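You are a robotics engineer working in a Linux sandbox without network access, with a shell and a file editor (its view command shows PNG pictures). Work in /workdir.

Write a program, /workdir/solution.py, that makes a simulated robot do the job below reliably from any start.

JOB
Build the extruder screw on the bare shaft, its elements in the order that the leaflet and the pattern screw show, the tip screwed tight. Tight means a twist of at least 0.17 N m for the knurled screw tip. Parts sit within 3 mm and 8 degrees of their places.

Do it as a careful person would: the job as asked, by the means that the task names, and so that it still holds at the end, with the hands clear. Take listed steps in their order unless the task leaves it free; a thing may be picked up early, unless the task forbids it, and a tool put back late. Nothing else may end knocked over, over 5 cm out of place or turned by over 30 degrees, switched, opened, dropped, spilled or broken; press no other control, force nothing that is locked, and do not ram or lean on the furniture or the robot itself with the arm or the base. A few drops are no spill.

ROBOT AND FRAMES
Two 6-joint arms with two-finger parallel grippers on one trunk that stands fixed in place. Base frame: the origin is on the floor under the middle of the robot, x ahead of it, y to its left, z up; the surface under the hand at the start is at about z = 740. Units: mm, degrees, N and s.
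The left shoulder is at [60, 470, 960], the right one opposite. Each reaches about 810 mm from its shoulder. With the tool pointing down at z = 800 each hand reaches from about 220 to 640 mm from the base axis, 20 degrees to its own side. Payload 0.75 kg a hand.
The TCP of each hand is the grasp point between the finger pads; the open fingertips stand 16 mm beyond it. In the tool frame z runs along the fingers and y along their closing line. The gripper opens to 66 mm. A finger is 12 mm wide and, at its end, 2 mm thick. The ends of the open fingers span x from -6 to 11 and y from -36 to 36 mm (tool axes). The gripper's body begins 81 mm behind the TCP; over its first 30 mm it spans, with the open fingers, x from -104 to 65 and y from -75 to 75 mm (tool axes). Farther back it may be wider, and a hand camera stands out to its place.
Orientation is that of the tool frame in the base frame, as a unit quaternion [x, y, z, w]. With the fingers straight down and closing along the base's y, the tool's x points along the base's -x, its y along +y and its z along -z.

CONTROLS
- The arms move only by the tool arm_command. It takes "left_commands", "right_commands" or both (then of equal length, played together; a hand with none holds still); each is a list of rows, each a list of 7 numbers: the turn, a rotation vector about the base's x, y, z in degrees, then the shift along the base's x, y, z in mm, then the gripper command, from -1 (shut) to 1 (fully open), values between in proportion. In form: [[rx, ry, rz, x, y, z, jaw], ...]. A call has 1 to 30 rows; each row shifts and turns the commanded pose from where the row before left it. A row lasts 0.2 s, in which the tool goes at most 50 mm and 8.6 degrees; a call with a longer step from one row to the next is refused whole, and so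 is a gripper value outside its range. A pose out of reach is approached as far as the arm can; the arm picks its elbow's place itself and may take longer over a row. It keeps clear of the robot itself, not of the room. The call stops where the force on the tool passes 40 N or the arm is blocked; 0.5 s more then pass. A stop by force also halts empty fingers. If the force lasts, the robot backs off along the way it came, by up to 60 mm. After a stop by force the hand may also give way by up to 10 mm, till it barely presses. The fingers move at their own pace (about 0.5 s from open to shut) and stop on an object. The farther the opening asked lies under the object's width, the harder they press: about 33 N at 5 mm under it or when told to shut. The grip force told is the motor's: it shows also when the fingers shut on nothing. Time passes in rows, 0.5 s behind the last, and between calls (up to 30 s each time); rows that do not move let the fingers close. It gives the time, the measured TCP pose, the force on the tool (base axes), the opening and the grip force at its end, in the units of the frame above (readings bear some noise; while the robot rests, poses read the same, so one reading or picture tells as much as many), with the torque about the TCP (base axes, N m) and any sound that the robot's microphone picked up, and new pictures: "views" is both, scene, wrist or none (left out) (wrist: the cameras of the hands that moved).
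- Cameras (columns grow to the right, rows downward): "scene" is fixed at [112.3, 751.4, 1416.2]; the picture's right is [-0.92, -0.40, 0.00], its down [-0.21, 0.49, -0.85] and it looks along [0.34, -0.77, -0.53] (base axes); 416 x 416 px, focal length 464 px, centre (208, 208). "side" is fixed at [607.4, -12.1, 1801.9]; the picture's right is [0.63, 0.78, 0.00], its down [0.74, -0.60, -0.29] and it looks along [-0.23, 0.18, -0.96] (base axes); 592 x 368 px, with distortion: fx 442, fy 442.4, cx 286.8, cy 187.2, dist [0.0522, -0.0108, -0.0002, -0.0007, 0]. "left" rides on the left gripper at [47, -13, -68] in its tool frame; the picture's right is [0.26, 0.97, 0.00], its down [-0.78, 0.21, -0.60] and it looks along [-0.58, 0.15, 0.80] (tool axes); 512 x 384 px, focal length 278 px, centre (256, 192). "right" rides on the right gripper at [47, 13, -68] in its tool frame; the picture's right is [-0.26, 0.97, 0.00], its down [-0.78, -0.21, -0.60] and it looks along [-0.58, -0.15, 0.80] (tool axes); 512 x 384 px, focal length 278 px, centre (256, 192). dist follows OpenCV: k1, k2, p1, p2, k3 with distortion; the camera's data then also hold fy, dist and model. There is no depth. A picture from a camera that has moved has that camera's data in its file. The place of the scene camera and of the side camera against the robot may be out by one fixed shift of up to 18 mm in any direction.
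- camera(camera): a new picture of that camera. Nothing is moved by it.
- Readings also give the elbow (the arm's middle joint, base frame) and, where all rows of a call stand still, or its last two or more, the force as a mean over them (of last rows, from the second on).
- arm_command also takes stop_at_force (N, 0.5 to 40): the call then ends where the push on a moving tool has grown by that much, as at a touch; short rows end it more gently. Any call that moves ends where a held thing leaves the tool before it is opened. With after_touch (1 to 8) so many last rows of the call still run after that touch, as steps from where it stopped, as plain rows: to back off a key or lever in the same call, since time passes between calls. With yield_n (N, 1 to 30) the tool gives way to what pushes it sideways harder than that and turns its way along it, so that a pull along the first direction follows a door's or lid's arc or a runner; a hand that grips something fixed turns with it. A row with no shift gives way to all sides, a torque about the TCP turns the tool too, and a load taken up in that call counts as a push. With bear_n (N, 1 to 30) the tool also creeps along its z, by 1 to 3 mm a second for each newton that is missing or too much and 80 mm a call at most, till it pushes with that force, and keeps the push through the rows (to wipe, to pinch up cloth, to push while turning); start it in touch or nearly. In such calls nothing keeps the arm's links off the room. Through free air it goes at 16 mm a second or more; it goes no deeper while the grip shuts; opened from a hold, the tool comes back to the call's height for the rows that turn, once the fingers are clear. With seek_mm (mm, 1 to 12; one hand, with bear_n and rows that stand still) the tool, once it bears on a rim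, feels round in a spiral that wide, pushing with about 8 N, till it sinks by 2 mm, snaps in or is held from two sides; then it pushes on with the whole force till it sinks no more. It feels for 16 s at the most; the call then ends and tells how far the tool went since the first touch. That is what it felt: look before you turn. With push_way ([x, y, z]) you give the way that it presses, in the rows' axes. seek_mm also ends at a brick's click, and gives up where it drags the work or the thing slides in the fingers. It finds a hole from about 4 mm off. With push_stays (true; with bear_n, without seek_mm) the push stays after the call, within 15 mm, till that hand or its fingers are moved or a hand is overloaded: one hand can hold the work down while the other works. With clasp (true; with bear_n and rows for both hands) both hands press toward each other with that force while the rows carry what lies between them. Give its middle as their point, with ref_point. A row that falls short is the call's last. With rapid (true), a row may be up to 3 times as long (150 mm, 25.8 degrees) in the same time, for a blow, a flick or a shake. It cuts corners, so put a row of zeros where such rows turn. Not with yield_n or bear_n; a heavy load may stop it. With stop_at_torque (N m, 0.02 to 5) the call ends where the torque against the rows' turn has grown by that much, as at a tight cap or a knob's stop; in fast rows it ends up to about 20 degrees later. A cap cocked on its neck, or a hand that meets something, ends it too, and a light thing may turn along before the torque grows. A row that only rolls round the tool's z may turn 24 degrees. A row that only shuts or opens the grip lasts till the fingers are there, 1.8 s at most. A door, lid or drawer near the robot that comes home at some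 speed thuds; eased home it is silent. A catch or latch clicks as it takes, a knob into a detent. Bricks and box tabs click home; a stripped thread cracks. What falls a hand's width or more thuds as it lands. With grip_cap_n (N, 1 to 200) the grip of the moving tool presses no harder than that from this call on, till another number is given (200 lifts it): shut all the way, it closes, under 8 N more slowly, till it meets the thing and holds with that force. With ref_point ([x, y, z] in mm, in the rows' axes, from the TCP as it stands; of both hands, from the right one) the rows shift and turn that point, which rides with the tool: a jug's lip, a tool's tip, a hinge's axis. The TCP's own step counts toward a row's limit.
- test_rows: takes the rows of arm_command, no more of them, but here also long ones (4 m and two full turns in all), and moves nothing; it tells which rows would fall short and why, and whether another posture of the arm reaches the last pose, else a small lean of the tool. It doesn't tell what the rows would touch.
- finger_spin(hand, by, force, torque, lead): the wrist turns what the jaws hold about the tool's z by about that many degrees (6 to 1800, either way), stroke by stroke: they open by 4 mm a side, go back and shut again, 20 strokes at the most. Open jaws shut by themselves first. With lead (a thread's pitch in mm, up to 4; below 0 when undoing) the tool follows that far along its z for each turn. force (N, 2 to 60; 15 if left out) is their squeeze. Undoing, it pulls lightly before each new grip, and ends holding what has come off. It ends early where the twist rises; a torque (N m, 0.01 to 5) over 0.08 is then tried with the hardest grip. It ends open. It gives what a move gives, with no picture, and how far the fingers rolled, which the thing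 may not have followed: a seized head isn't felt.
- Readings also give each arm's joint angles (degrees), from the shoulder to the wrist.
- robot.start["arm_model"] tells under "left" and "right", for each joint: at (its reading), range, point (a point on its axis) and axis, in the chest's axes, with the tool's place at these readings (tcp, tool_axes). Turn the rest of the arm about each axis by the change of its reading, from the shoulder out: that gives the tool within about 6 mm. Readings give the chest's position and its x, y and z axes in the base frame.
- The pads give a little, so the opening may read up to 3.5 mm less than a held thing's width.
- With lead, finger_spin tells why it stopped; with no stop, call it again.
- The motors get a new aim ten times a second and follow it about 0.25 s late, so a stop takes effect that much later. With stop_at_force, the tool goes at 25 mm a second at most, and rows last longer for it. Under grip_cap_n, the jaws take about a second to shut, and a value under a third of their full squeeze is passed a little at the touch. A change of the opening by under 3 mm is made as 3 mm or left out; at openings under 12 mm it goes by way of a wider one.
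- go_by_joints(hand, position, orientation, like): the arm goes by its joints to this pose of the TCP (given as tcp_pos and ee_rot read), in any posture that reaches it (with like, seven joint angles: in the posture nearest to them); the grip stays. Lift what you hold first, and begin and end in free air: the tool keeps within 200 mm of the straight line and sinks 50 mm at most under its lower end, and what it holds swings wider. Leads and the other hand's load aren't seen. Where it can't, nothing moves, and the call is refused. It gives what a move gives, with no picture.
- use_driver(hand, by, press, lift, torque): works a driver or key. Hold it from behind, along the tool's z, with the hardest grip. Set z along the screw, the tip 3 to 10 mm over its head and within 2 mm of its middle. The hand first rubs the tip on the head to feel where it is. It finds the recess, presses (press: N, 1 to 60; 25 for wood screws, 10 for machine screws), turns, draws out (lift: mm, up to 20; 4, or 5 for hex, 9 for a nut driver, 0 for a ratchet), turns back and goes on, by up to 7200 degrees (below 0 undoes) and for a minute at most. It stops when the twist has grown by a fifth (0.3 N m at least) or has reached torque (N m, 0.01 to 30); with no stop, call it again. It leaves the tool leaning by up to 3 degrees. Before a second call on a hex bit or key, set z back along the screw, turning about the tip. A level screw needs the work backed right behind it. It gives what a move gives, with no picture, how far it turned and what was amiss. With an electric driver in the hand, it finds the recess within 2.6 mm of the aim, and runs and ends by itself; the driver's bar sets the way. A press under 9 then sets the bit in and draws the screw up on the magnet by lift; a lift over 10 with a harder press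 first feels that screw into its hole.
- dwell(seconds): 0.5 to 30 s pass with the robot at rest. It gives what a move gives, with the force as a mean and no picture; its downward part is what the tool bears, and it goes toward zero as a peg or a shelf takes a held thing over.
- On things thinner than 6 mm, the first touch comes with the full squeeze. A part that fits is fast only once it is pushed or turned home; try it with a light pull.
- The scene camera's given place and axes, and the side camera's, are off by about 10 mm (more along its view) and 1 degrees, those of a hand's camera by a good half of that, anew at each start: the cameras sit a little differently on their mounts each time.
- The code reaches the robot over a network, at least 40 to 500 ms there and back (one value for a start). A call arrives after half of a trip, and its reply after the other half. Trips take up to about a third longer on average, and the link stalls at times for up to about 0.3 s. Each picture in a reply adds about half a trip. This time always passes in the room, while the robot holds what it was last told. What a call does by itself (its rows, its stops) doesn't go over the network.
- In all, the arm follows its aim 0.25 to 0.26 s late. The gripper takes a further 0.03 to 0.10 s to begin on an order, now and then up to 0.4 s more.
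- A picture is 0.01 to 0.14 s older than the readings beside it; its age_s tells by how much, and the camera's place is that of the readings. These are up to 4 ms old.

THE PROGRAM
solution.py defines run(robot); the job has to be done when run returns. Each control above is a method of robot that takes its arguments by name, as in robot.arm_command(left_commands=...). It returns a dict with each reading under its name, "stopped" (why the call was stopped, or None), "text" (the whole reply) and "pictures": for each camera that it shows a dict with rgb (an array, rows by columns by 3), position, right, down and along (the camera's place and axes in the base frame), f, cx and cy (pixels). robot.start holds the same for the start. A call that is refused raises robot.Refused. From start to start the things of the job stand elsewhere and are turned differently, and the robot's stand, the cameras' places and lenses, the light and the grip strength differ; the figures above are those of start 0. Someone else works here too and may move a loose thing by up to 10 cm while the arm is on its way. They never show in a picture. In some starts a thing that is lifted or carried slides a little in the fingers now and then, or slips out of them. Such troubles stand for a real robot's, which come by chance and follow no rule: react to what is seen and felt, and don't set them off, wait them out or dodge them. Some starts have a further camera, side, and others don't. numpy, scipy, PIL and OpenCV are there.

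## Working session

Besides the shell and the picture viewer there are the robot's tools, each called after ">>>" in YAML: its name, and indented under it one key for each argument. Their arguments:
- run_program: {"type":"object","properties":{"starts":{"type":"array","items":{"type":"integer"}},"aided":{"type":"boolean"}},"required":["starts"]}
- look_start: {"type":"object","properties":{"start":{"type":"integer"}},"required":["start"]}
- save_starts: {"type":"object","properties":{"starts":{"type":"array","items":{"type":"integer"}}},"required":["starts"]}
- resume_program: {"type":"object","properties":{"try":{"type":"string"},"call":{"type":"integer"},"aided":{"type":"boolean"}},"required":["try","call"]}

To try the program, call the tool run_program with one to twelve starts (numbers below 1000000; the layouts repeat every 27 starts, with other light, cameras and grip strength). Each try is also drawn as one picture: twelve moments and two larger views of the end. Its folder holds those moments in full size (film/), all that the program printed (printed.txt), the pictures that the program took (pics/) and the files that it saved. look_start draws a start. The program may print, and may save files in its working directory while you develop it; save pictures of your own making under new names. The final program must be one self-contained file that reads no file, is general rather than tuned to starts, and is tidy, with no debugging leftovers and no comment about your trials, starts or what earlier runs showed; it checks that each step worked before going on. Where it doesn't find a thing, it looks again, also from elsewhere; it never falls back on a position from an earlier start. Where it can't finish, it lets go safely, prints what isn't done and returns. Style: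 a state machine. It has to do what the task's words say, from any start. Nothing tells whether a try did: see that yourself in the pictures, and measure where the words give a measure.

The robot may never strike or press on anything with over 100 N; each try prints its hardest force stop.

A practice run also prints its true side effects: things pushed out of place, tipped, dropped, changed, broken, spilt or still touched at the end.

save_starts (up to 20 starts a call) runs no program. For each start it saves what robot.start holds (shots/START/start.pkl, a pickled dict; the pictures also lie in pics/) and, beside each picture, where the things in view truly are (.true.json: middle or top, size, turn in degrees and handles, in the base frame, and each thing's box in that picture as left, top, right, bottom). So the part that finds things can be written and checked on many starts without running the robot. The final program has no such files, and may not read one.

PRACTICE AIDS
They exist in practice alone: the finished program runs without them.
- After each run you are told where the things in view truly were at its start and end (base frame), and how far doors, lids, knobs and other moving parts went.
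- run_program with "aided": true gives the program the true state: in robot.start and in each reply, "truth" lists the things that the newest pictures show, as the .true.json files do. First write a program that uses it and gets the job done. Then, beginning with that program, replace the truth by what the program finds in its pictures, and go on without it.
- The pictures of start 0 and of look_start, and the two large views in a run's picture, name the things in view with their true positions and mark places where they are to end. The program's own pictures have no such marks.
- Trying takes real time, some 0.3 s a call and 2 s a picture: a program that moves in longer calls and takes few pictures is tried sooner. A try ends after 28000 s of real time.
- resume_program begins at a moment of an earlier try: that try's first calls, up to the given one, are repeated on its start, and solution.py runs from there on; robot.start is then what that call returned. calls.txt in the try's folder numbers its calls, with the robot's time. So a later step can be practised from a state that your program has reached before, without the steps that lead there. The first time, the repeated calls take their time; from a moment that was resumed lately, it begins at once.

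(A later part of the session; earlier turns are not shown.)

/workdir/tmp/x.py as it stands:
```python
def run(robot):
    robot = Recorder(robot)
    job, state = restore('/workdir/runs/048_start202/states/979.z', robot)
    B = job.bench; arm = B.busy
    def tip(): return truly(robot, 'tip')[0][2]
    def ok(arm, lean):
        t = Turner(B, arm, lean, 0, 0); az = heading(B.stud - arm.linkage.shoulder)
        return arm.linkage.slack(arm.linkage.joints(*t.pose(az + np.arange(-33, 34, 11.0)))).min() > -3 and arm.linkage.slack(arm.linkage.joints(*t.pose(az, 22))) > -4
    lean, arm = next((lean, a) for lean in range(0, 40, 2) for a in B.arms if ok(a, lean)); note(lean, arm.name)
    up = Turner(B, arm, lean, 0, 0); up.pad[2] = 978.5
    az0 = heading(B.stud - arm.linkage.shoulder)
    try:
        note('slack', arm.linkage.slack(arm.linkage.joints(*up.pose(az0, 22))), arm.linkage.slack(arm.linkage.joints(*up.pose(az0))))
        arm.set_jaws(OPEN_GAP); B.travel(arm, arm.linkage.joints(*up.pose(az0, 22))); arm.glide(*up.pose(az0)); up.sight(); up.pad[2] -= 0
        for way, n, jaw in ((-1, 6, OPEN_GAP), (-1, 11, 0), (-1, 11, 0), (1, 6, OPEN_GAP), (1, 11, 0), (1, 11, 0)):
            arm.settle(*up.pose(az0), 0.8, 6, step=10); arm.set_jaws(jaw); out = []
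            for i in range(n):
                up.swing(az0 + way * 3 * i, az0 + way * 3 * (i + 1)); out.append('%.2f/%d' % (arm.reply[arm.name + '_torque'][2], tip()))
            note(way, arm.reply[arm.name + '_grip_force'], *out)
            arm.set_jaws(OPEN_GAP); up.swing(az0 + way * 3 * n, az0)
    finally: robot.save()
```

>>> run_program:
  starts: [135,136,137,138,139,140,141,142,144]

```text
start 135: the program ran to its end; ended at 1817 s after 1007 calls; force stops 0; side effects: none; picture: runs/055_start135/film.png
truly, at the start (base frame, mm): feed element middle [485.0, 143.0, 752.0], turned -129.0 degrees; feed element middle [300.0, 29.0, 752.0], turned 28.0 degrees; metering element middle [443.0, 315.0, 748.0], turned -72.0 degrees; kneading block middle [337.0, 249.0, 750.0], turned 27.0 degrees; kneading block middle [227.0, 26.0, 750.0], turned 66.0 degrees; reverse element middle [366.0, -90.0, 746.0], turned 53.0 degrees; feed element middle [403.0, -23.0, 752.0], turned -144.0 degrees; metering element middle [404.0, 208.0, 748.0], turned -106.0 degrees; toothed mixer middle [258.0, 171.0, 747.0], turned 8.0 degrees; metering element middle [476.0, 37.0, 748.0], turned 91.0 degrees; metering element middle [533.0, 159.0, 748.0], turned -173.0 degrees; knurled screw tip middle [474.0, -197.0, 752.0], turned -162.0 degrees
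truly, at the end (base frame, mm): feed element middle [390.0, 100.0, 800.0], turned -91.0 degrees; feed element middle [390.0, 100.0, 776.0], turned 90.0 degrees; metering element middle [390.0, 100.0, 820.0], turned 89.0 degrees; kneading block middle [390.0, 100.0, 838.0], turned -90.0 degrees; kneading block middle [390.0, 100.0, 858.0], turned 90.0 degrees; reverse element middle [390.0, 100.0, 874.0], turned 90.0 degrees; feed element middle [390.0, 100.0, 892.0], turned -90.0 degrees; metering element middle [390.0, 100.0, 912.0], turned -90.0 degrees; toothed mixer middle [390.0, 100.0, 927.0], turned 89.0 degrees; metering element middle [390.0, 100.0, 958.0], turned 89.0 degrees; metering element middle [390.0, 100.0, 942.0], turned 89.0 degrees; knurled screw tip middle [390.0, 100.0, 980.0], turned 67.0 degrees
thread: the tip's thread doesn't take
The screw is built and its tip is tight.

start 136: the program ran to its end; ended at 1894 s after 903 calls; force stops 0; side effects: none; picture: runs/055_start136/film.png
truly, at the start (base frame, mm): feed element middle [485.0, 310.0, 752.0], turned -177.0 degrees; feed element middle [477.0, 111.0, 752.0], turned -139.0 degrees; metering element middle [287.0, 409.0, 748.0], turned -19.0 degrees; kneading block middle [506.0, 186.0, 750.0], turned -56.0 degrees; kneading block middle [292.0, 183.0, 750.0], turned 76.0 degrees; reverse element middle [211.0, 248.0, 746.0], turned 42.0 degrees; feed element middle [348.0, -155.0, 752.0], turned -170.0 degrees; metering element middle [258.0, 326.0, 748.0], turned -22.0 degrees; toothed mixer middle [361.0, 48.0, 747.0], turned -29.0 degrees; metering element middle [345.0, 316.0, 748.0], turned -115.0 degrees; metering element middle [543.0,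 415.0, 748.0], turned 175.0 degrees; knurled screw tip middle [289.0, -99.0, 752.0], turned 80.0 degrees
truly, at the end (base frame, mm): feed element middle [390.0, 200.0, 776.0], turned -90.0 degrees; feed element middle [390.0, 200.0, 800.0], turned 90.0 degrees; metering element middle [390.0, 200.0, 958.0], turned 90.0 degrees; kneading block middle [390.0, 200.0, 858.0], turned 91.0 degrees; kneading block middle [390.0, 200.0, 838.0], turned -89.0 degrees; reverse element middle [390.0, 200.0, 874.0], turned -91.0 degrees; feed element middle [390.0, 200.0, 892.0], turned -91.0 degrees; metering element middle [390.0, 200.0, 942.0], turned 90.0 degrees; toothed mixer middle [390.0, 200.0, 927.0], turned -91.0 degrees; metering element middle [390.0, 200.0, 912.0], turned 89.0 degrees; metering element middle [390.0, 200.0, 820.0], turned -88.0 degrees; knurled screw tip middle [390.0, 200.0, 980.0], turned 70.0 degrees
The screw is built and its tip is tight.

start 137: the program ran to its end; ended at 1880 s after 1038 calls; force stops 0; side effects: none; picture: runs/055_start137/film.png
truly, at the start (base frame, mm): feed element middle [428.0, -79.0, 752.0], turned -94.0 degrees; feed element middle [572.0, 26.0, 752.0], turned 159.0 degrees; metering element middle [521.0, -111.0, 748.0], turned 70.0 degrees; kneading block middle [392.0, -167.0, 750.0], turned 179.0 degrees; kneading block middle [448.0, -157.0, 750.0], turned 46.0 degrees; reverse element middle [507.0, 130.0, 746.0], turned -151.0 degrees; feed element middle [395.0, -224.0, 752.0], turned 23.0 degrees; metering element middle [486.0, 211.0, 748.0], turned 109.0 degrees; toothed mixer middle [483.0, -57.0, 747.0], turned -96.0 degrees; metering element middle [301.0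, 107.0, 748.0], turned 168.0 degrees; metering element middle [374.0, 47.0, 748.0], turned -134.0 degrees; knurled screw tip middle [610.0, 175.0, 752.0], turned -65.0 degrees
truly, at the end (base frame, mm): feed element middle [490.0, 50.0, 776.0], turned -91.0 degrees; feed element middle [490.0, 50.0, 892.0], turned -91.0 degrees; metering element middle [490.0, 50.0, 958.0], turned 90.0 degrees; kneading block middle [490.0, 50.0, 838.0], turned -90.0 degrees; kneading block middle [490.0, 50.0, 858.0], turned 90.0 degrees; reverse element middle [490.0, 50.0, 874.0], turned -91.0 degrees; feed element middle [490.0, 50.0, 800.0], turned -89.0 degrees; metering element middle [490.0, 50.0, 942.0], turned 90.0 degrees; toothed mixer middle [490.0, 50.0, 927.0], turned -90.0 degrees; metering element middle [490.0, 50.0, 820.0], turned -90.0 degrees; metering element middle [490.0, 50.0, 912.0], turned -90.0 degrees; knurled screw tip middle [490.0, 50.0, 980.0], turned -110.0 degrees
pick: left arm: stopped in row 8 (left hand): the held thing left the tool; the commanded pose is now the measured one
The screw is built and its tip is tight.

start 138: the program ran to its end; ended at 1860 s after 948 calls; force stops 0; side effects: none; picture: runs/055_start138/film.png
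truly, at the start (base frame, mm): feed element middle [451.0, 380.0, 752.0], turned 131.0 degrees; feed element middle [415.0, -135.0, 752.0], turned -124.0 degrees; metering element middle [312.0, -4.0, 748.0], turned -63.0 degrees; kneading block middle [555.0, 121.0, 750.0], turned -153.0 degrees; kneading block middle [291.0, 132.0, 750.0], turned -179.0 degrees; reverse element middle [417.0, 150.0, 746.0], turned -179.0 degrees; feed element middle [293.0, -88.0, 752.0], turned 81.0 degrees; metering element middle [338.0, 201.0, 748.0], turned 60.0 degrees; toothed mixer middle [505.0, 79.0, 747.0], turned -99.0 degrees; metering element middle [392.0, -55.0, 748.0], turned -60.0 degrees; metering element middle [422.0, 303.0, 748.0], turned 25.0 degrees; knurled screw tip middle [402.0, -204.0, 752.0], turned 24.0 degrees
truly, at the end (base frame, mm): feed element middle [390.0, 50.0, 776.0], turned -90.0 degrees; feed element middle [390.0, 50.0, 892.0], turned -89.0 degrees; metering element middle [390.0, 50.0, 942.0], turned 90.0 degrees; kneading block middle [390.0, 50.0, 858.0], turned -89.0 degrees; kneading block middle [390.0, 50.0, 838.0], turned 91.0 degrees; reverse element middle [390.0, 50.0, 874.0], turned -89.0 degrees; feed element middle [390.0, 50.0, 800.0], turned 90.0 degrees; metering element middle [390.0, 50.0, 912.0], turned -89.0 degrees; toothed mixer middle [390.0, 50.0, 927.0], turned -90.0 degrees; metering element middle [390.0, 50.0, 958.0], turned -91.0 degrees; metering element middle [390.0, 50.0, 820.0], turned 90.0 degrees; knurled screw tip middle [390.0, 50.0, 980.0], turned 43.0 degrees
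pick: the metering is no longer where it was
The screw is built and its tip is tight.

start 139: the program ran to its end; ended at 2087 s after 1009 calls; force stops 0; side effects: none; picture: runs/055_start139/film.png
truly, at the start (base frame, mm): feed element middle [230.0, 60.0, 752.0], turned -110.0 degrees; feed element middle [332.0, -186.0, 752.0], turned 97.0 degrees; metering element middle [201.0, -53.0, 748.0], turned -52.0 degrees; kneading block middle [308.0, 16.0, 750.0], turned 36.0 degrees; kneading block middle [370.0, 53.0, 750.0], turned -160.0 degrees; reverse element middle [474.0, 68.0, 746.0], turned -152.0 degrees; feed element middle [292.0, -124.0, 752.0], turned 145.0 degrees; metering element middle [258.0, 184.0, 748.0], turned 142.0 degrees; toothed mixer middle [487.0, -100.0, 747.0], turned 153.0 degrees; metering element middle [415.0, 139.0, 748.0], turned -109.0 degrees; metering element middle [330.0, 136.0, 748.0], turned 26.0 degrees; knurled screw tip middle [518.0, -200.0, 752.0], turned -42.0 degrees
truly, at the end (base frame, mm): feed element middle [390.0, -50.0, 892.0], turned 90.0 degrees; feed element middle [390.0, -50.0, 800.0], turned -90.0 degrees; metering element middle [390.0, -50.0, 958.0], turned 90.0 degrees; kneading block middle [390.0, -50.0, 838.0], turned 90.0 degrees; kneading block middle [390.0, -50.0, 858.0], turned 90.0 degrees; reverse element middle [390.0, -50.0, 874.0], turned -90.0 degrees; feed element middle [390.0, -50.0, 776.0], turned -90.0 degrees; metering element middle [390.0, -50.0, 942.0], turned -89.0 degrees; toothed mixer middle [390.0, -50.0, 927.0], turned 91.0 degrees; metering element middle [390.0, -50.0, 912.0], turned -90.0 degrees; metering element middle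 [390.0, -50.0, 820.0], turned 90.0 degrees; knurled screw tip middle [390.0, -50.0, 980.0], turned 164.0 degrees
pick: right arm: stopped in row 7 (right hand): the held thing left the tool; the commanded pose is now the measured one
The screw is built and its tip is tight.

start 140: the program ran to its end; ended at 1960 s after 952 calls; force stops 0; side effects: none; picture: runs/055_start140/film.png
truly, at the start (base frame, mm): feed element middle [386.0, 31.0, 752.0], turned 3.0 degrees; feed element middle [511.0, -57.0, 752.0], turned -14.0 degrees; metering element middle [458.0, 200.0, 748.0], turned 147.0 degrees; kneading block middle [341.0, 19.0, 750.0], turned 85.0 degrees; kneading block middle [442.0, -12.0, 750.0], turned -109.0 degrees; reverse element middle [335.0, 122.0, 746.0], turned -15.0 degrees; feed element middle [508.0, -3.0, 752.0], turned 178.0 degrees; metering element middle [397.0, 311.0, 748.0], turned -8.0 degrees; toothed mixer middle [262.0, 169.0, 747.0], turned -14.0 degrees; metering element middle [318.0, 299.0, 748.0], turned -22.0 degrees; metering element middle [422.0, 407.0, 748.0], turned 35.0 degrees; knurled screw tip middle [444.0, -89.0, 752.0], turned -53.0 degrees
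truly, at the end (base frame, mm): feed element middle [440.0, 100.0, 776.0], turned -90.0 degrees; feed element middle [440.0, 100.0, 892.0], turned -90.0 degrees; metering element middle [440.0, 100.0, 958.0], turned -91.0 degrees; kneading block middle [440.0, 100.0, 838.0], turned 89.0 degrees; kneading block middle [440.0, 100.0, 858.0], turned -90.0 degrees; reverse element middle [440.0, 100.0, 874.0], turned -90.0 degrees; feed element middle [440.0, 100.0, 800.0], turned 90.0 degrees; metering element middle [440.0, 100.0, 820.0], turned 90.0 degrees; toothed mixer middle [440.0, 100.0, 927.0], turned 89.0 degrees; metering element middle [440.0, 100.0, 912.0], turned 89.0 degrees; metering element middle [440.0, 100.0, 942.0], turned 90.0 degrees; knurled screw tip middle [440.0, 100.0, 980.0], turned 136.0 degrees
thread: left arm: stopped in row 6 (left hand): the held thing left the tool; the commanded pose is now the measured one
pick: the mixer is no longer where it was
The screw is built and its tip is tight.

start 141: the program ran to its end; ended at 1714 s after 964 calls; force stops 0; side effects: none; picture: runs/055_start141/film.png
truly, at the start (base frame, mm): feed element middle [363.0, -131.0, 752.0], turned 120.0 degrees; feed element middle [516.0, -157.0, 752.0], turned 133.0 degrees; metering element middle [532.0, 174.0, 748.0], turned -23.0 degrees; kneading block middle [465.0, 198.0, 750.0], turned -104.0 degrees; kneading block middle [302.0, -170.0, 750.0], turned 48.0 degrees; reverse element middle [408.0, 176.0, 746.0], turned 5.0 degrees; feed element middle [539.0, -76.0, 752.0], turned 165.0 degrees; metering element middle [522.0, 279.0, 748.0], turned -8.0 degrees; toothed mixer middle [399.0, -35.0, 747.0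], turned 49.0 degrees; metering element middle [323.0, 299.0, 748.0], turned 57.0 degrees; metering element middle [590.0, -37.0, 748.0], turned 23.0 degrees; knurled screw tip middle [354.0, -187.0, 752.0], turned 142.0 degrees
truly, at the end (base frame, mm): feed element middle [490.0, 0.0, 800.0], turned -90.0 degrees; feed element middle [490.0, 0.0, 776.0], turned 90.0 degrees; metering element middle [490.0, 0.0, 912.0], turned -91.0 degrees; kneading block middle [490.0, 0.0, 838.0], turned -89.0 degrees; kneading block middle [490.0, 0.0, 858.0], turned 89.0 degrees; reverse element middle [490.0, 0.0, 874.0], turned -91.0 degrees; feed element middle [490.0, 0.0, 892.0], turned 89.0 degrees; metering element middle [490.0, 0.0, 820.0], turned -90.0 degrees; toothed mixer middle [490.0, 0.0, 927.0], turned 90.0 degrees; metering element middle [490.0, 0.0, 942.0], turned 90.0 degrees; metering element middle [490.0, 0.0, 958.0], turned 88.0 degrees; knurled screw tip middle [490.0, 0.0, 980.0], turned 128.0 degrees
pick: right arm: stopped in row 8 (right hand): the held thing left the tool; the commanded pose is now the measured one
The screw is built and its tip is tight.

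start 142: the program ran to its end; ended at 1861 s after 945 calls; force stops 0; side effects: none; picture: runs/055_start142/film.png
truly, at the start (base frame, mm): feed element middle [546.0, 371.0, 752.0], turned -70.0 degrees; feed element middle [579.0, 163.0, 752.0], turned 25.0 degrees; metering element middle [344.0, -67.0, 748.0], turned 99.0 degrees; kneading block middle [361.0, 43.0, 750.0], turned 148.0 degrees; kneading block middle [358.0, -268.0, 750.0], turned -158.0 degrees; reverse element middle [587.0, -82.0, 746.0], turned 13.0 degrees; feed element middle [508.0, -277.0, 752.0], turned 66.0 degrees; metering element middle [655.0, 251.0, 748.0], turned -73.0 degrees; toothed mixer middle [471.0, -104.0, 747.0], turned -99.0 degrees; metering element middle [408.0, -39.0, 748.0], turned -108.0 degrees; metering element middle [499.0, 192.0, 748.0], turned 111.0 degrees; knurled screw tip middle [441.0, 216.0, 752.0], turned 127.0 degrees
truly, at the end (base frame, mm): feed element middle [490.0, 0.0, 776.0], turned -90.0 degrees; feed element middle [490.0, 0.0, 800.0], turned 90.0 degrees; metering element middle [490.0, 0.0, 820.0], turned 90.0 degrees; kneading block middle [490.0, 0.0, 838.0], turned 89.0 degrees; kneading block middle [490.0, 0.0, 858.0], turned -91.0 degrees; reverse element middle [490.0, 0.0, 874.0], turned 90.0 degrees; feed element middle [490.0, 0.0, 892.0], turned 90.0 degrees; metering element middle [490.0, 0.0, 942.0], turned -90.0 degrees; toothed mixer middle [490.0, 0.0, 927.0], turned -90.0 degrees; metering element middle [490.0, 0.0, 912.0], turned -90.0 degrees; metering element middle [490.0, 0.0, 958.0], turned 90.0 degrees; knurled screw tip middle [490.0, 0.0, 980.0], turned 18.0 degrees
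pick: the reverse is no longer where it was
The screw is built and its tip is tight.

start 144: the program ran to its end; ended at 1649 s after 898 calls; force stops 0; side effects: none; picture: runs/055_start144/film.png
truly, at the start (base frame, mm): feed element middle [442.0, 148.0, 752.0], turned -19.0 degrees; feed element middle [306.0, -76.0, 752.0], turned 175.0 degrees; metering element middle [397.0, -141.0, 748.0], turned 170.0 degrees; kneading block middle [342.0, 219.0, 750.0], turned -67.0 degrees; kneading block middle [292.0, -375.0, 750.0], turned 132.0 degrees; reverse element middle [528.0, -111.0, 746.0], turned -83.0 degrees; feed element middle [247.0, -94.0, 752.0], turned 85.0 degrees; metering element middle [331.0, 124.0, 748.0], turned -159.0 degrees; toothed mixer middle [398.0, -255.0, 747.0], turned 0.0 degrees; metering element middle [254.0, 55.0, 748.0], turned -97.0 degrees; metering element middle [338.0, 54.0, 748.0], turned 136.0 degrees; knurled screw tip middle [456.0, 60.0, 752.0], turned 103.0 degrees
truly, at the end (base frame, mm): feed element middle [390.0, -50.0, 892.0], turned -90.0 degrees; feed element middle [390.0, -50.0, 800.0], turned -92.0 degrees; metering element middle [390.0, -50.0, 820.0], turned 92.0 degrees; kneading block middle [390.0, -50.0, 858.0], turned -90.0 degrees; kneading block middle [390.0, -50.0, 838.0], turned -89.0 degrees; reverse element middle [390.0, -50.0, 874.0], turned -90.0 degrees; feed element middle [390.0, -50.0, 776.0], turned -90.0 degrees; metering element middle [390.0, -50.0, 912.0], turned -90.0 degrees; toothed mixer middle [390.0, -50.0, 927.0], turned -90.0 degrees; metering element middle [390.0, -50.0, 958.0], turned -91.0 degrees; metering element middle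 [390.0, -50.0, 942.0], turned 89.0 degrees; knurled screw tip middle [390.0, -50.0, 980.0], turned 26.0 degrees
The screw is built and its tip is tight.
```

View /workdir/runs/055_start140/film.png

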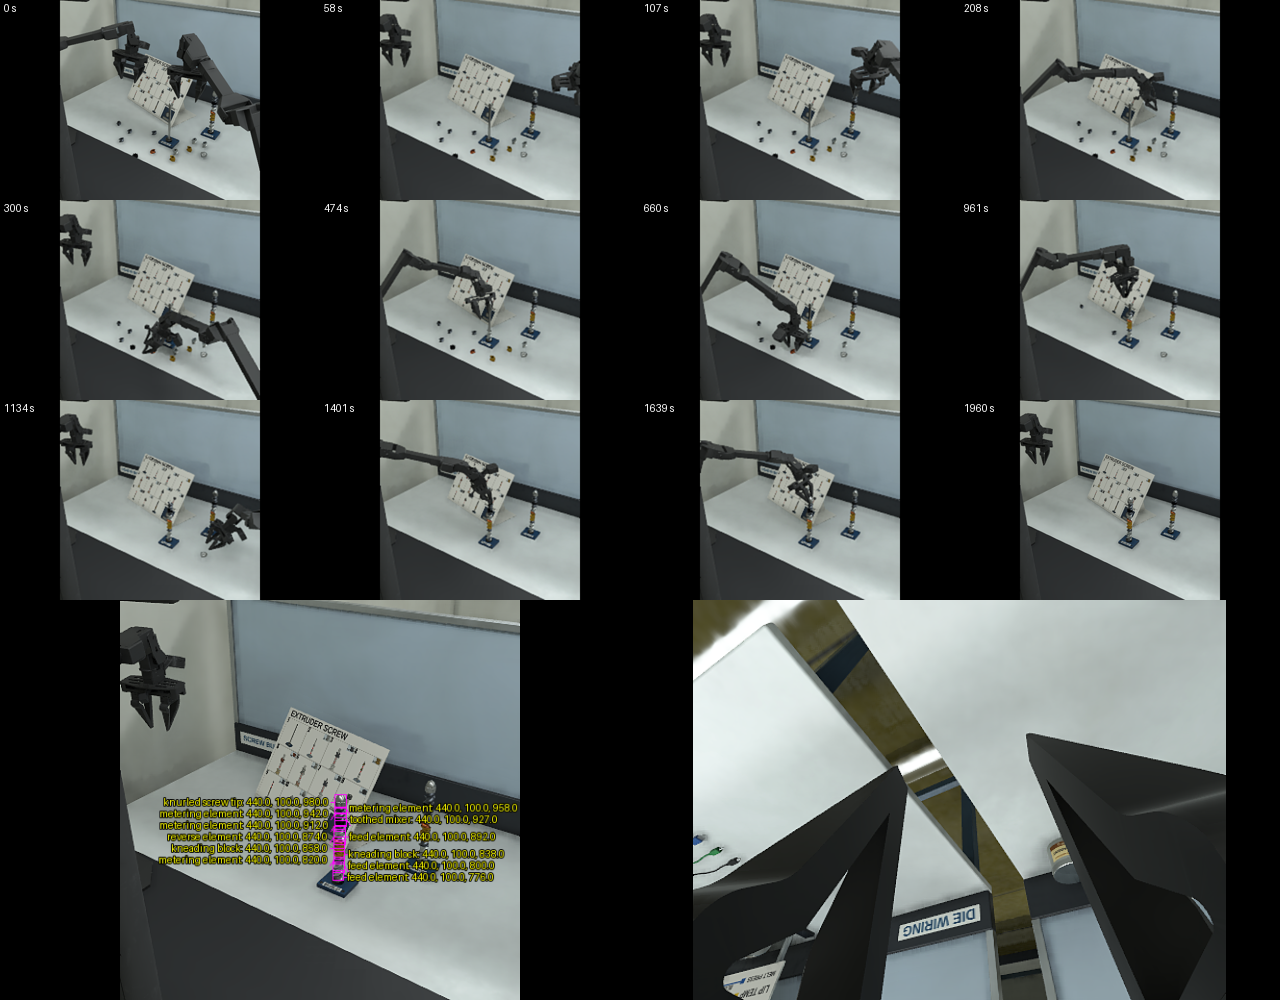

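```bash
cd /workdir && cat build.sh && cat tmp/job.py && ls src && tail -n 3 runs/055_start135/calls.txt runs/054_start126/calls.txt runs/055_start140/calls.txt | cut -c1-250; grep -rn "def restore" -A32 src/ | cut -c1-200 | head -80
```

```text
#!/bin/bash
# ./build.sh tmp/x.py : dev build ; ./build.sh : final build (note() lines are dropped)
cd /workdir; if [ -n "$1" ]; then cat src/[a-z]_*.py src/dev.py $1 > solution.py; else cat src/[a-z]_*.py | grep -v '^ *note(' > solution.py; fi; python -m py_compile solution.py
def run(robot):
    robot = Recorder(robot)
    job = Job(robot)
    try: job.run(job.survey)
    finally: robot.save()
a_geometry.py
b_room.py
c_arm.py
d_view.py
dev.py
e_fingers.py
f_shapes.py
g_atlas.py
h_station.py
i_parts.py
j_pattern.py
k_bench.py
m_plan.py
n_hand.py
o_turn.py
z_job.py
==> runs/055_start135/calls.txt <==
1005 1809.3 s camera
1006 1811.0 s arm_command
1007 1816.5 s arm_command

==> runs/054_start126/calls.txt <==
906 1626.4 s camera
907 1628.2 s arm_command
908 1634.4 s arm_command

==> runs/055_start140/calls.txt <==
950 1950.6 s camera
951 1952.9 s arm_command
952 1959.4 s arm_command
src/dev.py:30:def restore(path, robot):
src/dev.py-31-    class U(pickle.Unpickler):
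src/dev.py-32-        def persistent_load(s, p): return robot if p == 'robot' else [] if p == 'list' else globals()[p[6:]]
src/dev.py-33-        def find_class(s, m, n): return globals()[n] if n in globals() and not m.startswith(('numpy', 'builtins')) else super().find_class(m, n)
src/dev.py-34-    job, name = U(io.BytesIO(zlib.decompress(open(path, 'rb').read()))).load()
src/dev.py-35-    robot.n = int(os.path.basename(path)[:-2])
src/dev.py-36-    return job, getattr(job, name)
src/dev.py-37-def truly(robot, word):
src/dev.py-38-    return [(t['centre'], t.get('tilt'), t.get('yaw')) for t in robot.truth or [] if word in t['name']]
```

```bash
cd /workdir && ./build.sh tmp/job.py && cat src/dev.py | cut -c1-220
```

```text
import pickle, time
np.set_printoptions(precision=2, suppress=True, linewidth=200)
_OUT = []
def note(*a):
    if not _OUT: _OUT.append(open("out.txt", "w"))
    _OUT[0].write(" ".join(str(x) for x in a) + "\n"); _OUT[0].flush()
class Recorder:
    def __init__(s, robot): s.r = robot; s.start = robot.start; s.Refused = robot.Refused; s.log = []; s.truth = robot.start.get('truth'); s.n = 0
    def __getattr__(s, name):
        f = getattr(s.r, name)
        def call(**k):
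            s.n += 1
            r = f(**k); s.log.append((name, k, r))
            if r.get('truth'): s.truth = r['truth']
            return r
        return call
    def save(s): pickle.dump((s.start, s.log), open('log.pkl', 'wb'))
import io, zlib, os
def checkpoint(job, state, folder='.'):
    class P(pickle.Pickler):
        def persistent_id(s, o):
            if o is job.robot: return 'robot'
            if isinstance(o, type) and o.__module__ == __name__: return 'class ' + o.__name__
            if o is job.bench.maps or o is job.bench.surveys: return 'list'
    b = io.BytesIO(); P(b).dump((job, state.__name__)); os.makedirs(folder + '/states', exist_ok=True)
    open(f'{folder}/states/{job.robot.n}.z', 'wb').write(zlib.compress(b.getvalue(), 1))
    return job.robot.n
def restore(path, robot):
    class U(pickle.Unpickler):
        def persistent_load(s, p): return robot if p == 'robot' else [] if p == 'list' else globals()[p[6:]]
        def find_class(s, m, n): return globals()[n] if n in globals() and not m.startswith(('numpy', 'builtins')) else super().find_class(m, n)
    job, name = U(io.BytesIO(zlib.decompress(open(path, 'rb').read()))).load()
    robot.n = int(os.path.basename(path)[:-2])
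    return job, getattr(job, name)
def truly(robot, word):
    return [(t['centre'], t.get('tilt'), t.get('yaw')) for t in robot.truth or [] if word in t['name']]
```

>>> run_program:
  starts: [126,135]
  aided: true

```text
start 126: the program ran to its end; ended at 1613 s after 916 calls; force stops 0; side effects: none; picture: runs/056_start126/film.png
truly, at the start (base frame, mm): feed element middle [526.0, 224.0, 752.0], turned -26.0 degrees; feed element middle [567.0, 161.0, 752.0], turned 63.0 degrees; metering element middle [461.0, -39.0, 748.0], turned 81.0 degrees; kneading block middle [455.0, 329.0, 750.0], turned -146.0 degrees; kneading block middle [401.0, 67.0, 750.0], turned 44.0 degrees; reverse element middle [370.0, 271.0, 746.0], turned 144.0 degrees; feed element middle [447.0, -167.0, 752.0], turned 166.0 degrees; metering element middle [413.0, 124.0, 748.0], turned -96.0 degrees; toothed mixer middle [453.0, 263.0, 747.0], turned -158.0 degrees; metering element middle [307.0, 169.0, 748.0], turned -104.0 degrees; metering element middle [529.0, 306.0, 748.0], turned -43.0 degrees; knurled screw tip middle [335.0, -106.0, 752.0], turned -73.0 degrees
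truly, at the end (base frame, mm): feed element middle [490.0, 50.0, 800.0], turned -90.0 degrees; feed element middle [490.0, 50.0, 776.0], turned 90.0 degrees; metering element middle [490.0, 50.0, 958.0], turned 89.0 degrees; kneading block middle [490.0, 50.0, 838.0], turned -90.0 degrees; kneading block middle [490.0, 50.0, 858.0], turned 90.0 degrees; reverse element middle [490.0, 50.0, 874.0], turned -88.0 degrees; feed element middle [490.0, 50.0, 892.0], turned 91.0 degrees; metering element middle [490.0, 50.0, 820.0], turned -90.0 degrees; toothed mixer middle [490.0, 50.0, 927.0], turned -90.0 degrees; metering element middle [490.0, 50.0, 942.0], turned -90.0 degrees; metering element middle [490.0, 50.0, 912.0], turned -89.0 degrees; knurled screw tip middle [490.0, 50.0, 980.0], turned 73.0 degrees
pick: left arm: stopped in row 5 (left hand): the held thing left the tool; the commanded pose is now the measured one
The screw is built and its tip is tight.

start 135: the program ran to its end; ended at 2008 s after 1111 calls; force stops 0; side effects: none; picture: runs/056_start135/film.png
truly, at the start (base frame, mm): feed element middle [485.0, 143.0, 752.0], turned -129.0 degrees; feed element middle [300.0, 29.0, 752.0], turned 28.0 degrees; metering element middle [443.0, 315.0, 748.0], turned -72.0 degrees; kneading block middle [337.0, 249.0, 750.0], turned 27.0 degrees; kneading block middle [227.0, 26.0, 750.0], turned 66.0 degrees; reverse element middle [366.0, -90.0, 746.0], turned 53.0 degrees; feed element middle [403.0, -23.0, 752.0], turned -144.0 degrees; metering element middle [404.0, 208.0, 748.0], turned -106.0 degrees; toothed mixer middle [258.0, 171.0, 747.0], turned 8.0 degrees; metering element middle [476.0, 37.0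, 748.0], turned 91.0 degrees; metering element middle [533.0, 159.0, 748.0], turned -173.0 degrees; knurled screw tip middle [474.0, -197.0, 752.0], turned -162.0 degrees
truly, at the end (base frame, mm): feed element middle [390.0, 100.0, 800.0], turned -90.0 degrees; feed element middle [390.0, 100.0, 776.0], turned 90.0 degrees; metering element middle [390.0, 100.0, 820.0], turned 90.0 degrees; kneading block middle [390.0, 100.0, 838.0], turned -90.0 degrees; kneading block middle [390.0, 100.0, 858.0], turned 90.0 degrees; reverse element middle [390.0, 100.0, 874.0], turned 90.0 degrees; feed element middle [390.0, 100.0, 892.0], turned -90.0 degrees; metering element middle [390.0, 100.0, 912.0], turned -91.0 degrees; toothed mixer middle [390.0, 100.0, 927.0], turned 89.0 degrees; metering element middle [390.0, 100.0, 958.0], turned 90.0 degrees; metering element middle [390.0, 100.0, 942.0], turned 90.0 degrees; knurled screw tip middle [390.0, 100.0, 980.0], turned 106.0 degrees
thread: the tip sits badly in the fingers
thread: the tip's thread doesn't take
The screw is built and its tip is tight.
```

```bash
cd /workdir && grep -h "^STATE" runs/056_start135/out.txt | tail -8; tmp/tq.sh 056_start135; tail -n 30 solution.py | head -5
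```

```text
STATE plan 716 102
STATE pick 716 102
STATE thread 731 103
STATE recover 748 103
STATE thread 750 103
STATE check 766 104
STATE tighten 769 104
STATE finish 1110 105
1110
def restore(path, robot):
    class U(pickle.Unpickler):
        def persistent_load(s, p): return robot if p == 'robot' else [] if p == 'list' else globals()[p[6:]]
        def find_class(s, m, n): return globals()[n] if n in globals() and not m.startswith(('numpy', 'builtins')) else super().find_class(m, n)
    job, name = U(io.BytesIO(zlib.decompress(open(path, 'rb').read()))).load()
```

>>> resume_program:
  try: "055_start135"
  call: 1007
  aided: true

```text
start 135: the program crashed; ended at 1820 s after 2 calls; force stops 0; side effects: none; picture: runs/057_start135/film.png
truly, at the start (base frame, mm): feed element middle [485.0, 143.0, 752.0], turned -129.0 degrees; feed element middle [300.0, 29.0, 752.0], turned 28.0 degrees; metering element middle [443.0, 315.0, 748.0], turned -72.0 degrees; kneading block middle [337.0, 249.0, 750.0], turned 27.0 degrees; kneading block middle [227.0, 26.0, 750.0], turned 66.0 degrees; reverse element middle [366.0, -90.0, 746.0], turned 53.0 degrees; feed element middle [403.0, -23.0, 752.0], turned -144.0 degrees; metering element middle [404.0, 208.0, 748.0], turned -106.0 degrees; toothed mixer middle [258.0, 171.0, 747.0], turned 8.0 degrees; metering element middle [476.0, 37.0, 748.0], turned 91.0 degrees; metering element middle [533.0, 159.0, 748.0], turned -173.0 degrees; knurled screw tip middle [474.0, -197.0, 752.0], turned -162.0 degrees
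truly, at the end (base frame, mm): feed element middle [390.0, 100.0, 800.0], turned -91.0 degrees; feed element middle [390.0, 100.0, 776.0], turned 90.0 degrees; metering element middle [390.0, 100.0, 820.0], turned 89.0 degrees; kneading block middle [390.0, 100.0, 838.0], turned -90.0 degrees; kneading block middle [390.0, 100.0, 858.0], turned 90.0 degrees; reverse element middle [390.0, 100.0, 874.0], turned 90.0 degrees; feed element middle [390.0, 100.0, 892.0], turned -90.0 degrees; metering element middle [390.0, 100.0, 912.0], turned -90.0 degrees; toothed mixer middle [390.0, 100.0, 927.0], turned 89.0 degrees; metering element middle [390.0, 100.0, 958.0], turned 89.0 degrees; metering element middle [390.0, 100.0, 942.0], turned 89.0 degrees; knurled screw tip middle [390.0, 100.0, 980.0], turned 67.0 degrees
Traceback (most recent call last):
  File "solution.py", line 2230, in run
    arm.set_jaws(OPEN_GAP); B.travel(arm, arm.linkage.joints(*up.pose(az0, 22))); arm.glide(*up.pose(az0)); up.sight(); up.pad[2] -= 0
                            ~~~~~~~~^^^^^^^^^^^^^^^^^^^^^^^^^^^^^^^^^^^^^^^^^^^^
  File "solution.py", line 1209, in travel
    self.park(self.arms[arm is self.arms[0]])
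    ~~~~~~~~~^^^^^^^^^^^^^^^^^^^^^^^^^^^^^^^^
  File "solution.py", line 1205, in park
    arm.travel(self.room(), goal)
    ~~~~~~~~~~^^^^^^^^^^^^^^^^^^^
  File "solution.py", line 420, in travel
    self.sweep(find_way(self, room, self.q, goal))
    ~~~~~~~~~~^^^^^^^^^^^^^^^^^^^^^^^^^^^^^^^^^^^^
  File "solution.py", line 388, in sweep
    self.follow(path)
    ~~~~~~~~~~~^^^^^^
  File "solution.py", line 376, in follow
    self.send(rows + [np.zeros(6)] * int(min(1.5 * np.abs(after - before).max(), 5)))
    ~~~~~~~~~^^^^^^^^^^^^^^^^^^^^^^^^^^^^^^^^^^^^^^^^^^^^^^^^^^^^^^^^^^^^^^^^^^^^^^^^
  File "solution.py", line 360, in send
    raise Trouble(f"{self.name} arm: {reply['stopped'] or 'a pose is out of reach'}")
<run_path>.Trouble: right arm: a pose is out of reach
```

```bash
cd /workdir && sed -n '/^class Arm/,/def sweep/p' src/c_arm.py | cut -c1-200; sed -n '/def park/,/def travel/p' src/k_bench.py; sed -n '/    def travel/,+8p' src/k_bench.py; sed -n '/def finish/,+12p' src/z_job.py
```

```text
class Arm:
    """Moves one soft arm. Postures are true joint angles: the readings plus the offsets found so far.

    The errors are the joints' offsets, the shoulder's shift, and the camera's turn and shift on its mount.
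    """

    SPEED = np.array([4.0, 4, 4.5, 7, 6, 8])
    DIVISIONS = np.repeat([100, 10], 3)  # The robot rounds its rows to these parts of a degree and of a mm.

    def __init__(self, robot, name):
        self.robot, self.name = robot, name
        self.side = 1 if name == "left" else -1
        self.nominal, self.linkage = (Linkage(robot.start["arm_model"][name], np.array(robot.start["chest position"]))
                                      for _ in range(2))
        self.errors = np.zeros(15)
        self.mount = nominal_mount(self.side)
        self.lag = Lag(self.nominal)
        self.jaw = 1.0
        self.load = None
        self.take_readings(robot.start)
        self.command = self.read_pose

    def take_readings(self, reply):
        name = self.name
        self.reply = reply
        self.read_pose = (Rotation.from_quat(reply[name + "_ee_rot"]).as_matrix(),
                          np.array(reply[name + "_tcp_pos"], float))
        self.read = self.nominal.joints(*self.read_pose)
        self.gap = reply[name + "_finger_gap"]

    def true_of(self, read):
        return read + self.errors[:6]

    def read_of(self, q):
        return q - self.errors[:6]

    def correct(self, step):
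        self.errors = self.errors + step
        self.linkage.shoulder = self.nominal.shoulder + self.errors[6:9]

    @property
    def q(self):
        return self.true_of(self.read)

    @property
    def pose(self):
        return self.linkage.pose(self.q)

    @property
    def tcp(self):
        return self.pose[1]

    @property
    def lens(self):
        """The camera's axes and place in the tool frame."""
        return turn(self.errors[-6:-3]) @ self.mount[0], self.mount[1] + self.errors[-3:]

    def camera(self, q):
        (tool, tcp), (axes, eye) = self.linkage.pose(q), self.lens
        return tool @ axes, tcp + tool @ eye

    def clearance(self, room, q, gap=None, working=False):
        return room.clearance(self.linkage, self.side, q, self.gap if gap is None else gap, self.load, working)

    def leeway(self, room, q, gap, working=False):
        """The clearance, or nil for postures that the robot would take for touching its own base."""
        if not len(q):
            return np.zeros(0)
        own = Room().clearance(self.nominal, self.side, self.read_of(q), gap, floor=0)
        return self.clearance(room, q, gap, working) * (own > 6)

    def send(self, rows):
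        """Play rows and keep track of the commanded pose."""
        for first in range(0, len(rows), 30):
            part = [[float(v) for v in row] + [self.jaw] for row in rows[first:first + 30]]
            reply = self.robot.arm_command(**{self.name + "_commands": part}, views="none")
            self.take_readings(reply)
            if reply["stopped"] or "short by" in reply["text"]:
                self.command = self.read_pose
                raise Trouble(f"{self.name} arm: {reply['stopped'] or 'a pose is out of reach'}")
            for row in part:
                self.command = turn(row[:3]) @ self.command[0], self.command[1] + row[3:6]

    def follow(self, path, start=None, learn=True):
        """Go through postures, aiming beyond each by the joints' droop and friction, and come to rest."""
        reads = self.read_of(np.vstack([self.q if start is None else start, path]))
        tool, tcp = self.command
        rows = []
        for before, after in zip(reads, reads[1:]):
            next_tool, next_tcp = self.nominal.pose(self.lag.aim(before, after))
            step = np.r_[turn_of(next_tool @ tool.T), next_tcp - tcp]
            count = int(max(norm(step[:3]) / 8.5, norm(step[3:]) / 49)) + 1
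            row = np.round(step / count * self.DIVISIONS) / self.DIVISIONS
            rows += [row] * count
            tool, tcp = turn(count * row[:3]) @ tool, tcp + count * row[3:]
        self.send(rows + [np.zeros(6)] * int(min(1.5 * np.abs(after - before).max(), 5)))
        if learn:
            self.lag.learn(self.nominal.joints(*self.command), self.read)

    def sweep(self, goals):
    def park(self, arm):
        """Put an arm up over its own side, out of the other's way."""
        goal = np.array([12.0 * arm.side, -24, 104, 0, 95, 0])
        if np.abs(arm.q - goal).max() > 9:
            arm.travel(self.room(), goal)

    def travel(self, arm, goal):
    def travel(self, arm, goal):
        if self.busy is not arm:
            self.park(self.arms[arm is self.arms[0]])
            self.busy = arm
        arm.travel(self.room(), goal)

    def picture(self, arm):
        arm.send([np.zeros(6)])
        view = View(self.robot.camera(camera=arm.name)["pictures"][arm.name], arm).locate()
    def finish(self):
        for arm in self.bench.arms:
            self.bench.park(arm)
        print("The screw is built and its tip is tight.")

    def recover(self):
        """Get the hand clear, then try again with what it holds or look for what it has lost."""
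        bench, grip, arm = self.bench, self.grip, self.bench.busy
        at_shaft = grip is not None and norm((grip.foot - bench.stud)[:2]) < 15
        if grip is not None and grip.holds:
            tool, tcp = arm.pose
            arm.glide(tool, tcp + max(at_shaft * (STUD_TOP + 12 - grip.foot[2]), 12) * UP, step=4, learn=False)
            arm.synchronise()
```

```bash
cd /workdir && sed -n '/def synchronise/,+12p' src/c_arm.py; sed -i 's|^    B = job.bench; arm = B.busy$|    B = job.bench; arm = B.busy\n    for a in B.arms: a.take_readings(robot.start); a.command = a.read_pose; a.synchronise()|' tmp/tq.sh; tmp/tq.sh 056_start135; head -6 tmp/x.py
```

```text
    def synchronise(self):
        """Give the robot an absolute pose, so that the commanded one is known."""
        tool, tcp = self.nominal.pose(self.lag.aim(self.read, self.read))
        reply = self.robot.go_by_joints(hand=self.name, position=tcp.tolist(),
                                        orientation=Rotation.from_matrix(tool).as_quat().tolist(),
                                        like=self.reply[self.name + "_joint angles"])
        self.command = tool, tcp
        self.take_readings(reply)


def find_way(arm, room, start, goal, margin=24.0):
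    """Postures that lead to the goal clear of the room, from a lazily checked road map."""
    linkage = arm.linkage
1110
def run(robot):
    robot = Recorder(robot)
    job, state = restore('/workdir/runs/056_start135/states/1110.z', robot)
    B = job.bench; arm = B.busy
    for a in B.arms: a.take_readings(robot.start); a.command = a.read_pose; a.synchronise()
    def tip(): return truly(robot, 'tip')[0][2]
```

>>> resume_program:
  try: "055_start135"
  call: 1007
  aided: true

```text
start 135: the program ran to its end; ended at 1964 s after 108 calls; force stops 0; side effects: none; picture: runs/058_start135/film.png
truly, at the start (base frame, mm): feed element middle [485.0, 143.0, 752.0], turned -129.0 degrees; feed element middle [300.0, 29.0, 752.0], turned 28.0 degrees; metering element middle [443.0, 315.0, 748.0], turned -72.0 degrees; kneading block middle [337.0, 249.0, 750.0], turned 27.0 degrees; kneading block middle [227.0, 26.0, 750.0], turned 66.0 degrees; reverse element middle [366.0, -90.0, 746.0], turned 53.0 degrees; feed element middle [403.0, -23.0, 752.0], turned -144.0 degrees; metering element middle [404.0, 208.0, 748.0], turned -106.0 degrees; toothed mixer middle [258.0, 171.0, 747.0], turned 8.0 degrees; metering element middle [476.0, 37.0, 748.0], turned 91.0 degrees; metering element middle [533.0, 159.0, 748.0], turned -173.0 degrees; knurled screw tip middle [474.0, -197.0, 752.0], turned -162.0 degrees
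truly, at the end (base frame, mm): feed element middle [390.0, 100.0, 800.0], turned -91.0 degrees; feed element middle [390.0, 100.0, 776.0], turned 90.0 degrees; metering element middle [390.0, 100.0, 820.0], turned 89.0 degrees; kneading block middle [390.0, 100.0, 838.0], turned -90.0 degrees; kneading block middle [390.0, 100.0, 858.0], turned 90.0 degrees; reverse element middle [390.0, 100.0, 874.0], turned 90.0 degrees; feed element middle [390.0, 100.0, 892.0], turned -90.0 degrees; metering element middle [390.0, 100.0, 912.0], turned -90.0 degrees; toothed mixer middle [390.0, 100.0, 927.0], turned 89.0 degrees; metering element middle [390.0, 100.0, 958.0], turned 89.0 degrees; metering element middle [390.0, 100.0, 942.0], turned 89.0 degrees; knurled screw tip middle [390.0, 100.0, 980.0], turned 67.0 degrees; leaflet middle [716.0, 162.0, 873.0], turned -89.0 degrees
```

```bash
cd /workdir && cat $(ls -d runs/*_start135 | tail -1)/out.txt | cut -c1-220
```

```text
0 left
slack 26.8156031043832 31.022441173696436
sight tip 0.48 0.25 [389.71 102.99 981.82] [390.83 102.62 957.74] 1.58 [([390.0, 100.0, 980.0], 0, 67.0)]
-1 0.0 0.04/67 0.00/67 0.00/67 0.01/67 0.01/67 0.02/67
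-1 25.6 0.32/67 0.28/67 0.28/67 0.28/67 0.17/67 0.19/67 0.26/67 0.04/67 0.16/67 0.17/67 0.13/67
-1 25.0 0.24/67 0.22/67 0.25/67 0.17/67 0.16/67 0.17/67 0.07/67 0.15/67 0.17/67 0.19/67 0.20/67
1 0.1 -0.01/67 -0.03/67 -0.03/67 -0.05/67 -0.02/67 0.01/67
1 24.6 -0.03/67 -0.16/67 -0.05/67 -0.18/67 -0.30/67 -0.33/67 -0.33/67 -0.30/67 -0.16/67 -0.17/67 -0.24/67
1 25.0 -0.15/67 -0.13/67 -0.25/67 -0.23/67 -0.27/67 -0.24/67 -0.22/67 -0.19/67 -0.19/67 -0.18/67 -0.16/67
```

```bash
cd /workdir && tmp/tq.sh 056_start126
```

```text
915
```

>>> resume_program:
  try: "054_start126"
  call: 908
  aided: true

```text
start 126: the program ran to its end; ended at 1785 s after 104 calls; force stops 0; side effects: none; picture: runs/059_start126/film.png
truly, at the start (base frame, mm): feed element middle [526.0, 224.0, 752.0], turned -26.0 degrees; feed element middle [567.0, 161.0, 752.0], turned 63.0 degrees; metering element middle [461.0, -39.0, 748.0], turned 81.0 degrees; kneading block middle [455.0, 329.0, 750.0], turned -146.0 degrees; kneading block middle [401.0, 67.0, 750.0], turned 44.0 degrees; reverse element middle [370.0, 271.0, 746.0], turned 144.0 degrees; feed element middle [447.0, -167.0, 752.0], turned 166.0 degrees; metering element middle [413.0, 124.0, 748.0], turned -96.0 degrees; toothed mixer middle [453.0, 263.0, 747.0], turned -158.0 degrees; metering element middle [307.0, 169.0, 748.0], turned -104.0 degrees; metering element middle [529.0, 306.0, 748.0], turned -43.0 degrees; knurled screw tip middle [335.0, -106.0, 752.0], turned -73.0 degrees
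truly, at the end (base frame, mm): feed element middle [490.0, 50.0, 800.0], turned -90.0 degrees; feed element middle [490.0, 50.0, 776.0], turned 90.0 degrees; metering element middle [490.0, 50.0, 958.0], turned 89.0 degrees; kneading block middle [490.0, 50.0, 838.0], turned -90.0 degrees; kneading block middle [490.0, 50.0, 858.0], turned 90.0 degrees; reverse element middle [490.0, 50.0, 874.0], turned -90.0 degrees; feed element middle [490.0, 50.0, 892.0], turned 89.0 degrees; metering element middle [490.0, 50.0, 912.0], turned -91.0 degrees; toothed mixer middle [490.0, 50.0, 927.0], turned -91.0 degrees; metering element middle [490.0, 50.0, 942.0], turned -91.0 degrees; metering element middle [490.0, 50.0, 820.0], turned -90.0 degrees; knurled screw tip middle [490.0, 50.0, 980.0], turned 67.0 degrees; leaflet middle [785.0, 268.0, 873.0], turned -95.0 degrees
```

```bash
cd /workdir && cat $(ls -d runs/*_start126 | tail -1)/out.txt | cut -c1-220; cp final_048.py solution.py; cmp solution.py runs/055_start144/solution.py && echo "final restored, identical to the tried one"; python tmp/lint.py; grep -nE "open\(|pickle|truth|note\(" solution.py
```

```text
16 left
slack 3.725842539677224 9.039970743667432
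sight tip 0.66 0.23 [491.13  50.84 981.32] [491.85  50.35 956.79] 2.03 [([490.0, 50.0, 980.0], 0, 67.0)]
-1 0.1 0.01/67 0.08/67 0.02/67 0.02/67 0.00/67 0.04/67
-1 32.5 0.26/67 0.25/67 0.34/67 0.33/67 0.24/67 0.16/67 0.17/67 0.16/67 0.17/67 0.09/67 0.12/67
-1 32.7 0.36/67 0.44/67 0.31/67 0.36/67 0.28/67 0.20/67 0.15/67 0.11/67 0.05/67 0.05/67 0.20/67
1 0.0 -0.04/67 -0.02/67 -0.08/67 -0.03/67 -0.04/67 -0.06/67
1 33.0 -0.22/67 -0.33/67 -0.29/67 -0.32/67 -0.26/67 -0.27/67 -0.22/67 -0.16/67 -0.12/67 -0.02/67 -0.16/67
1 32.2 -0.17/67 -0.27/67 -0.39/67 -0.31/67 -0.31/67 -0.28/67 -0.20/67 -0.15/67 -0.14/67 -0.12/67 -0.07/67
final restored, identical to the tried one
unread attrs set()
undefined set()
2157 lines
```

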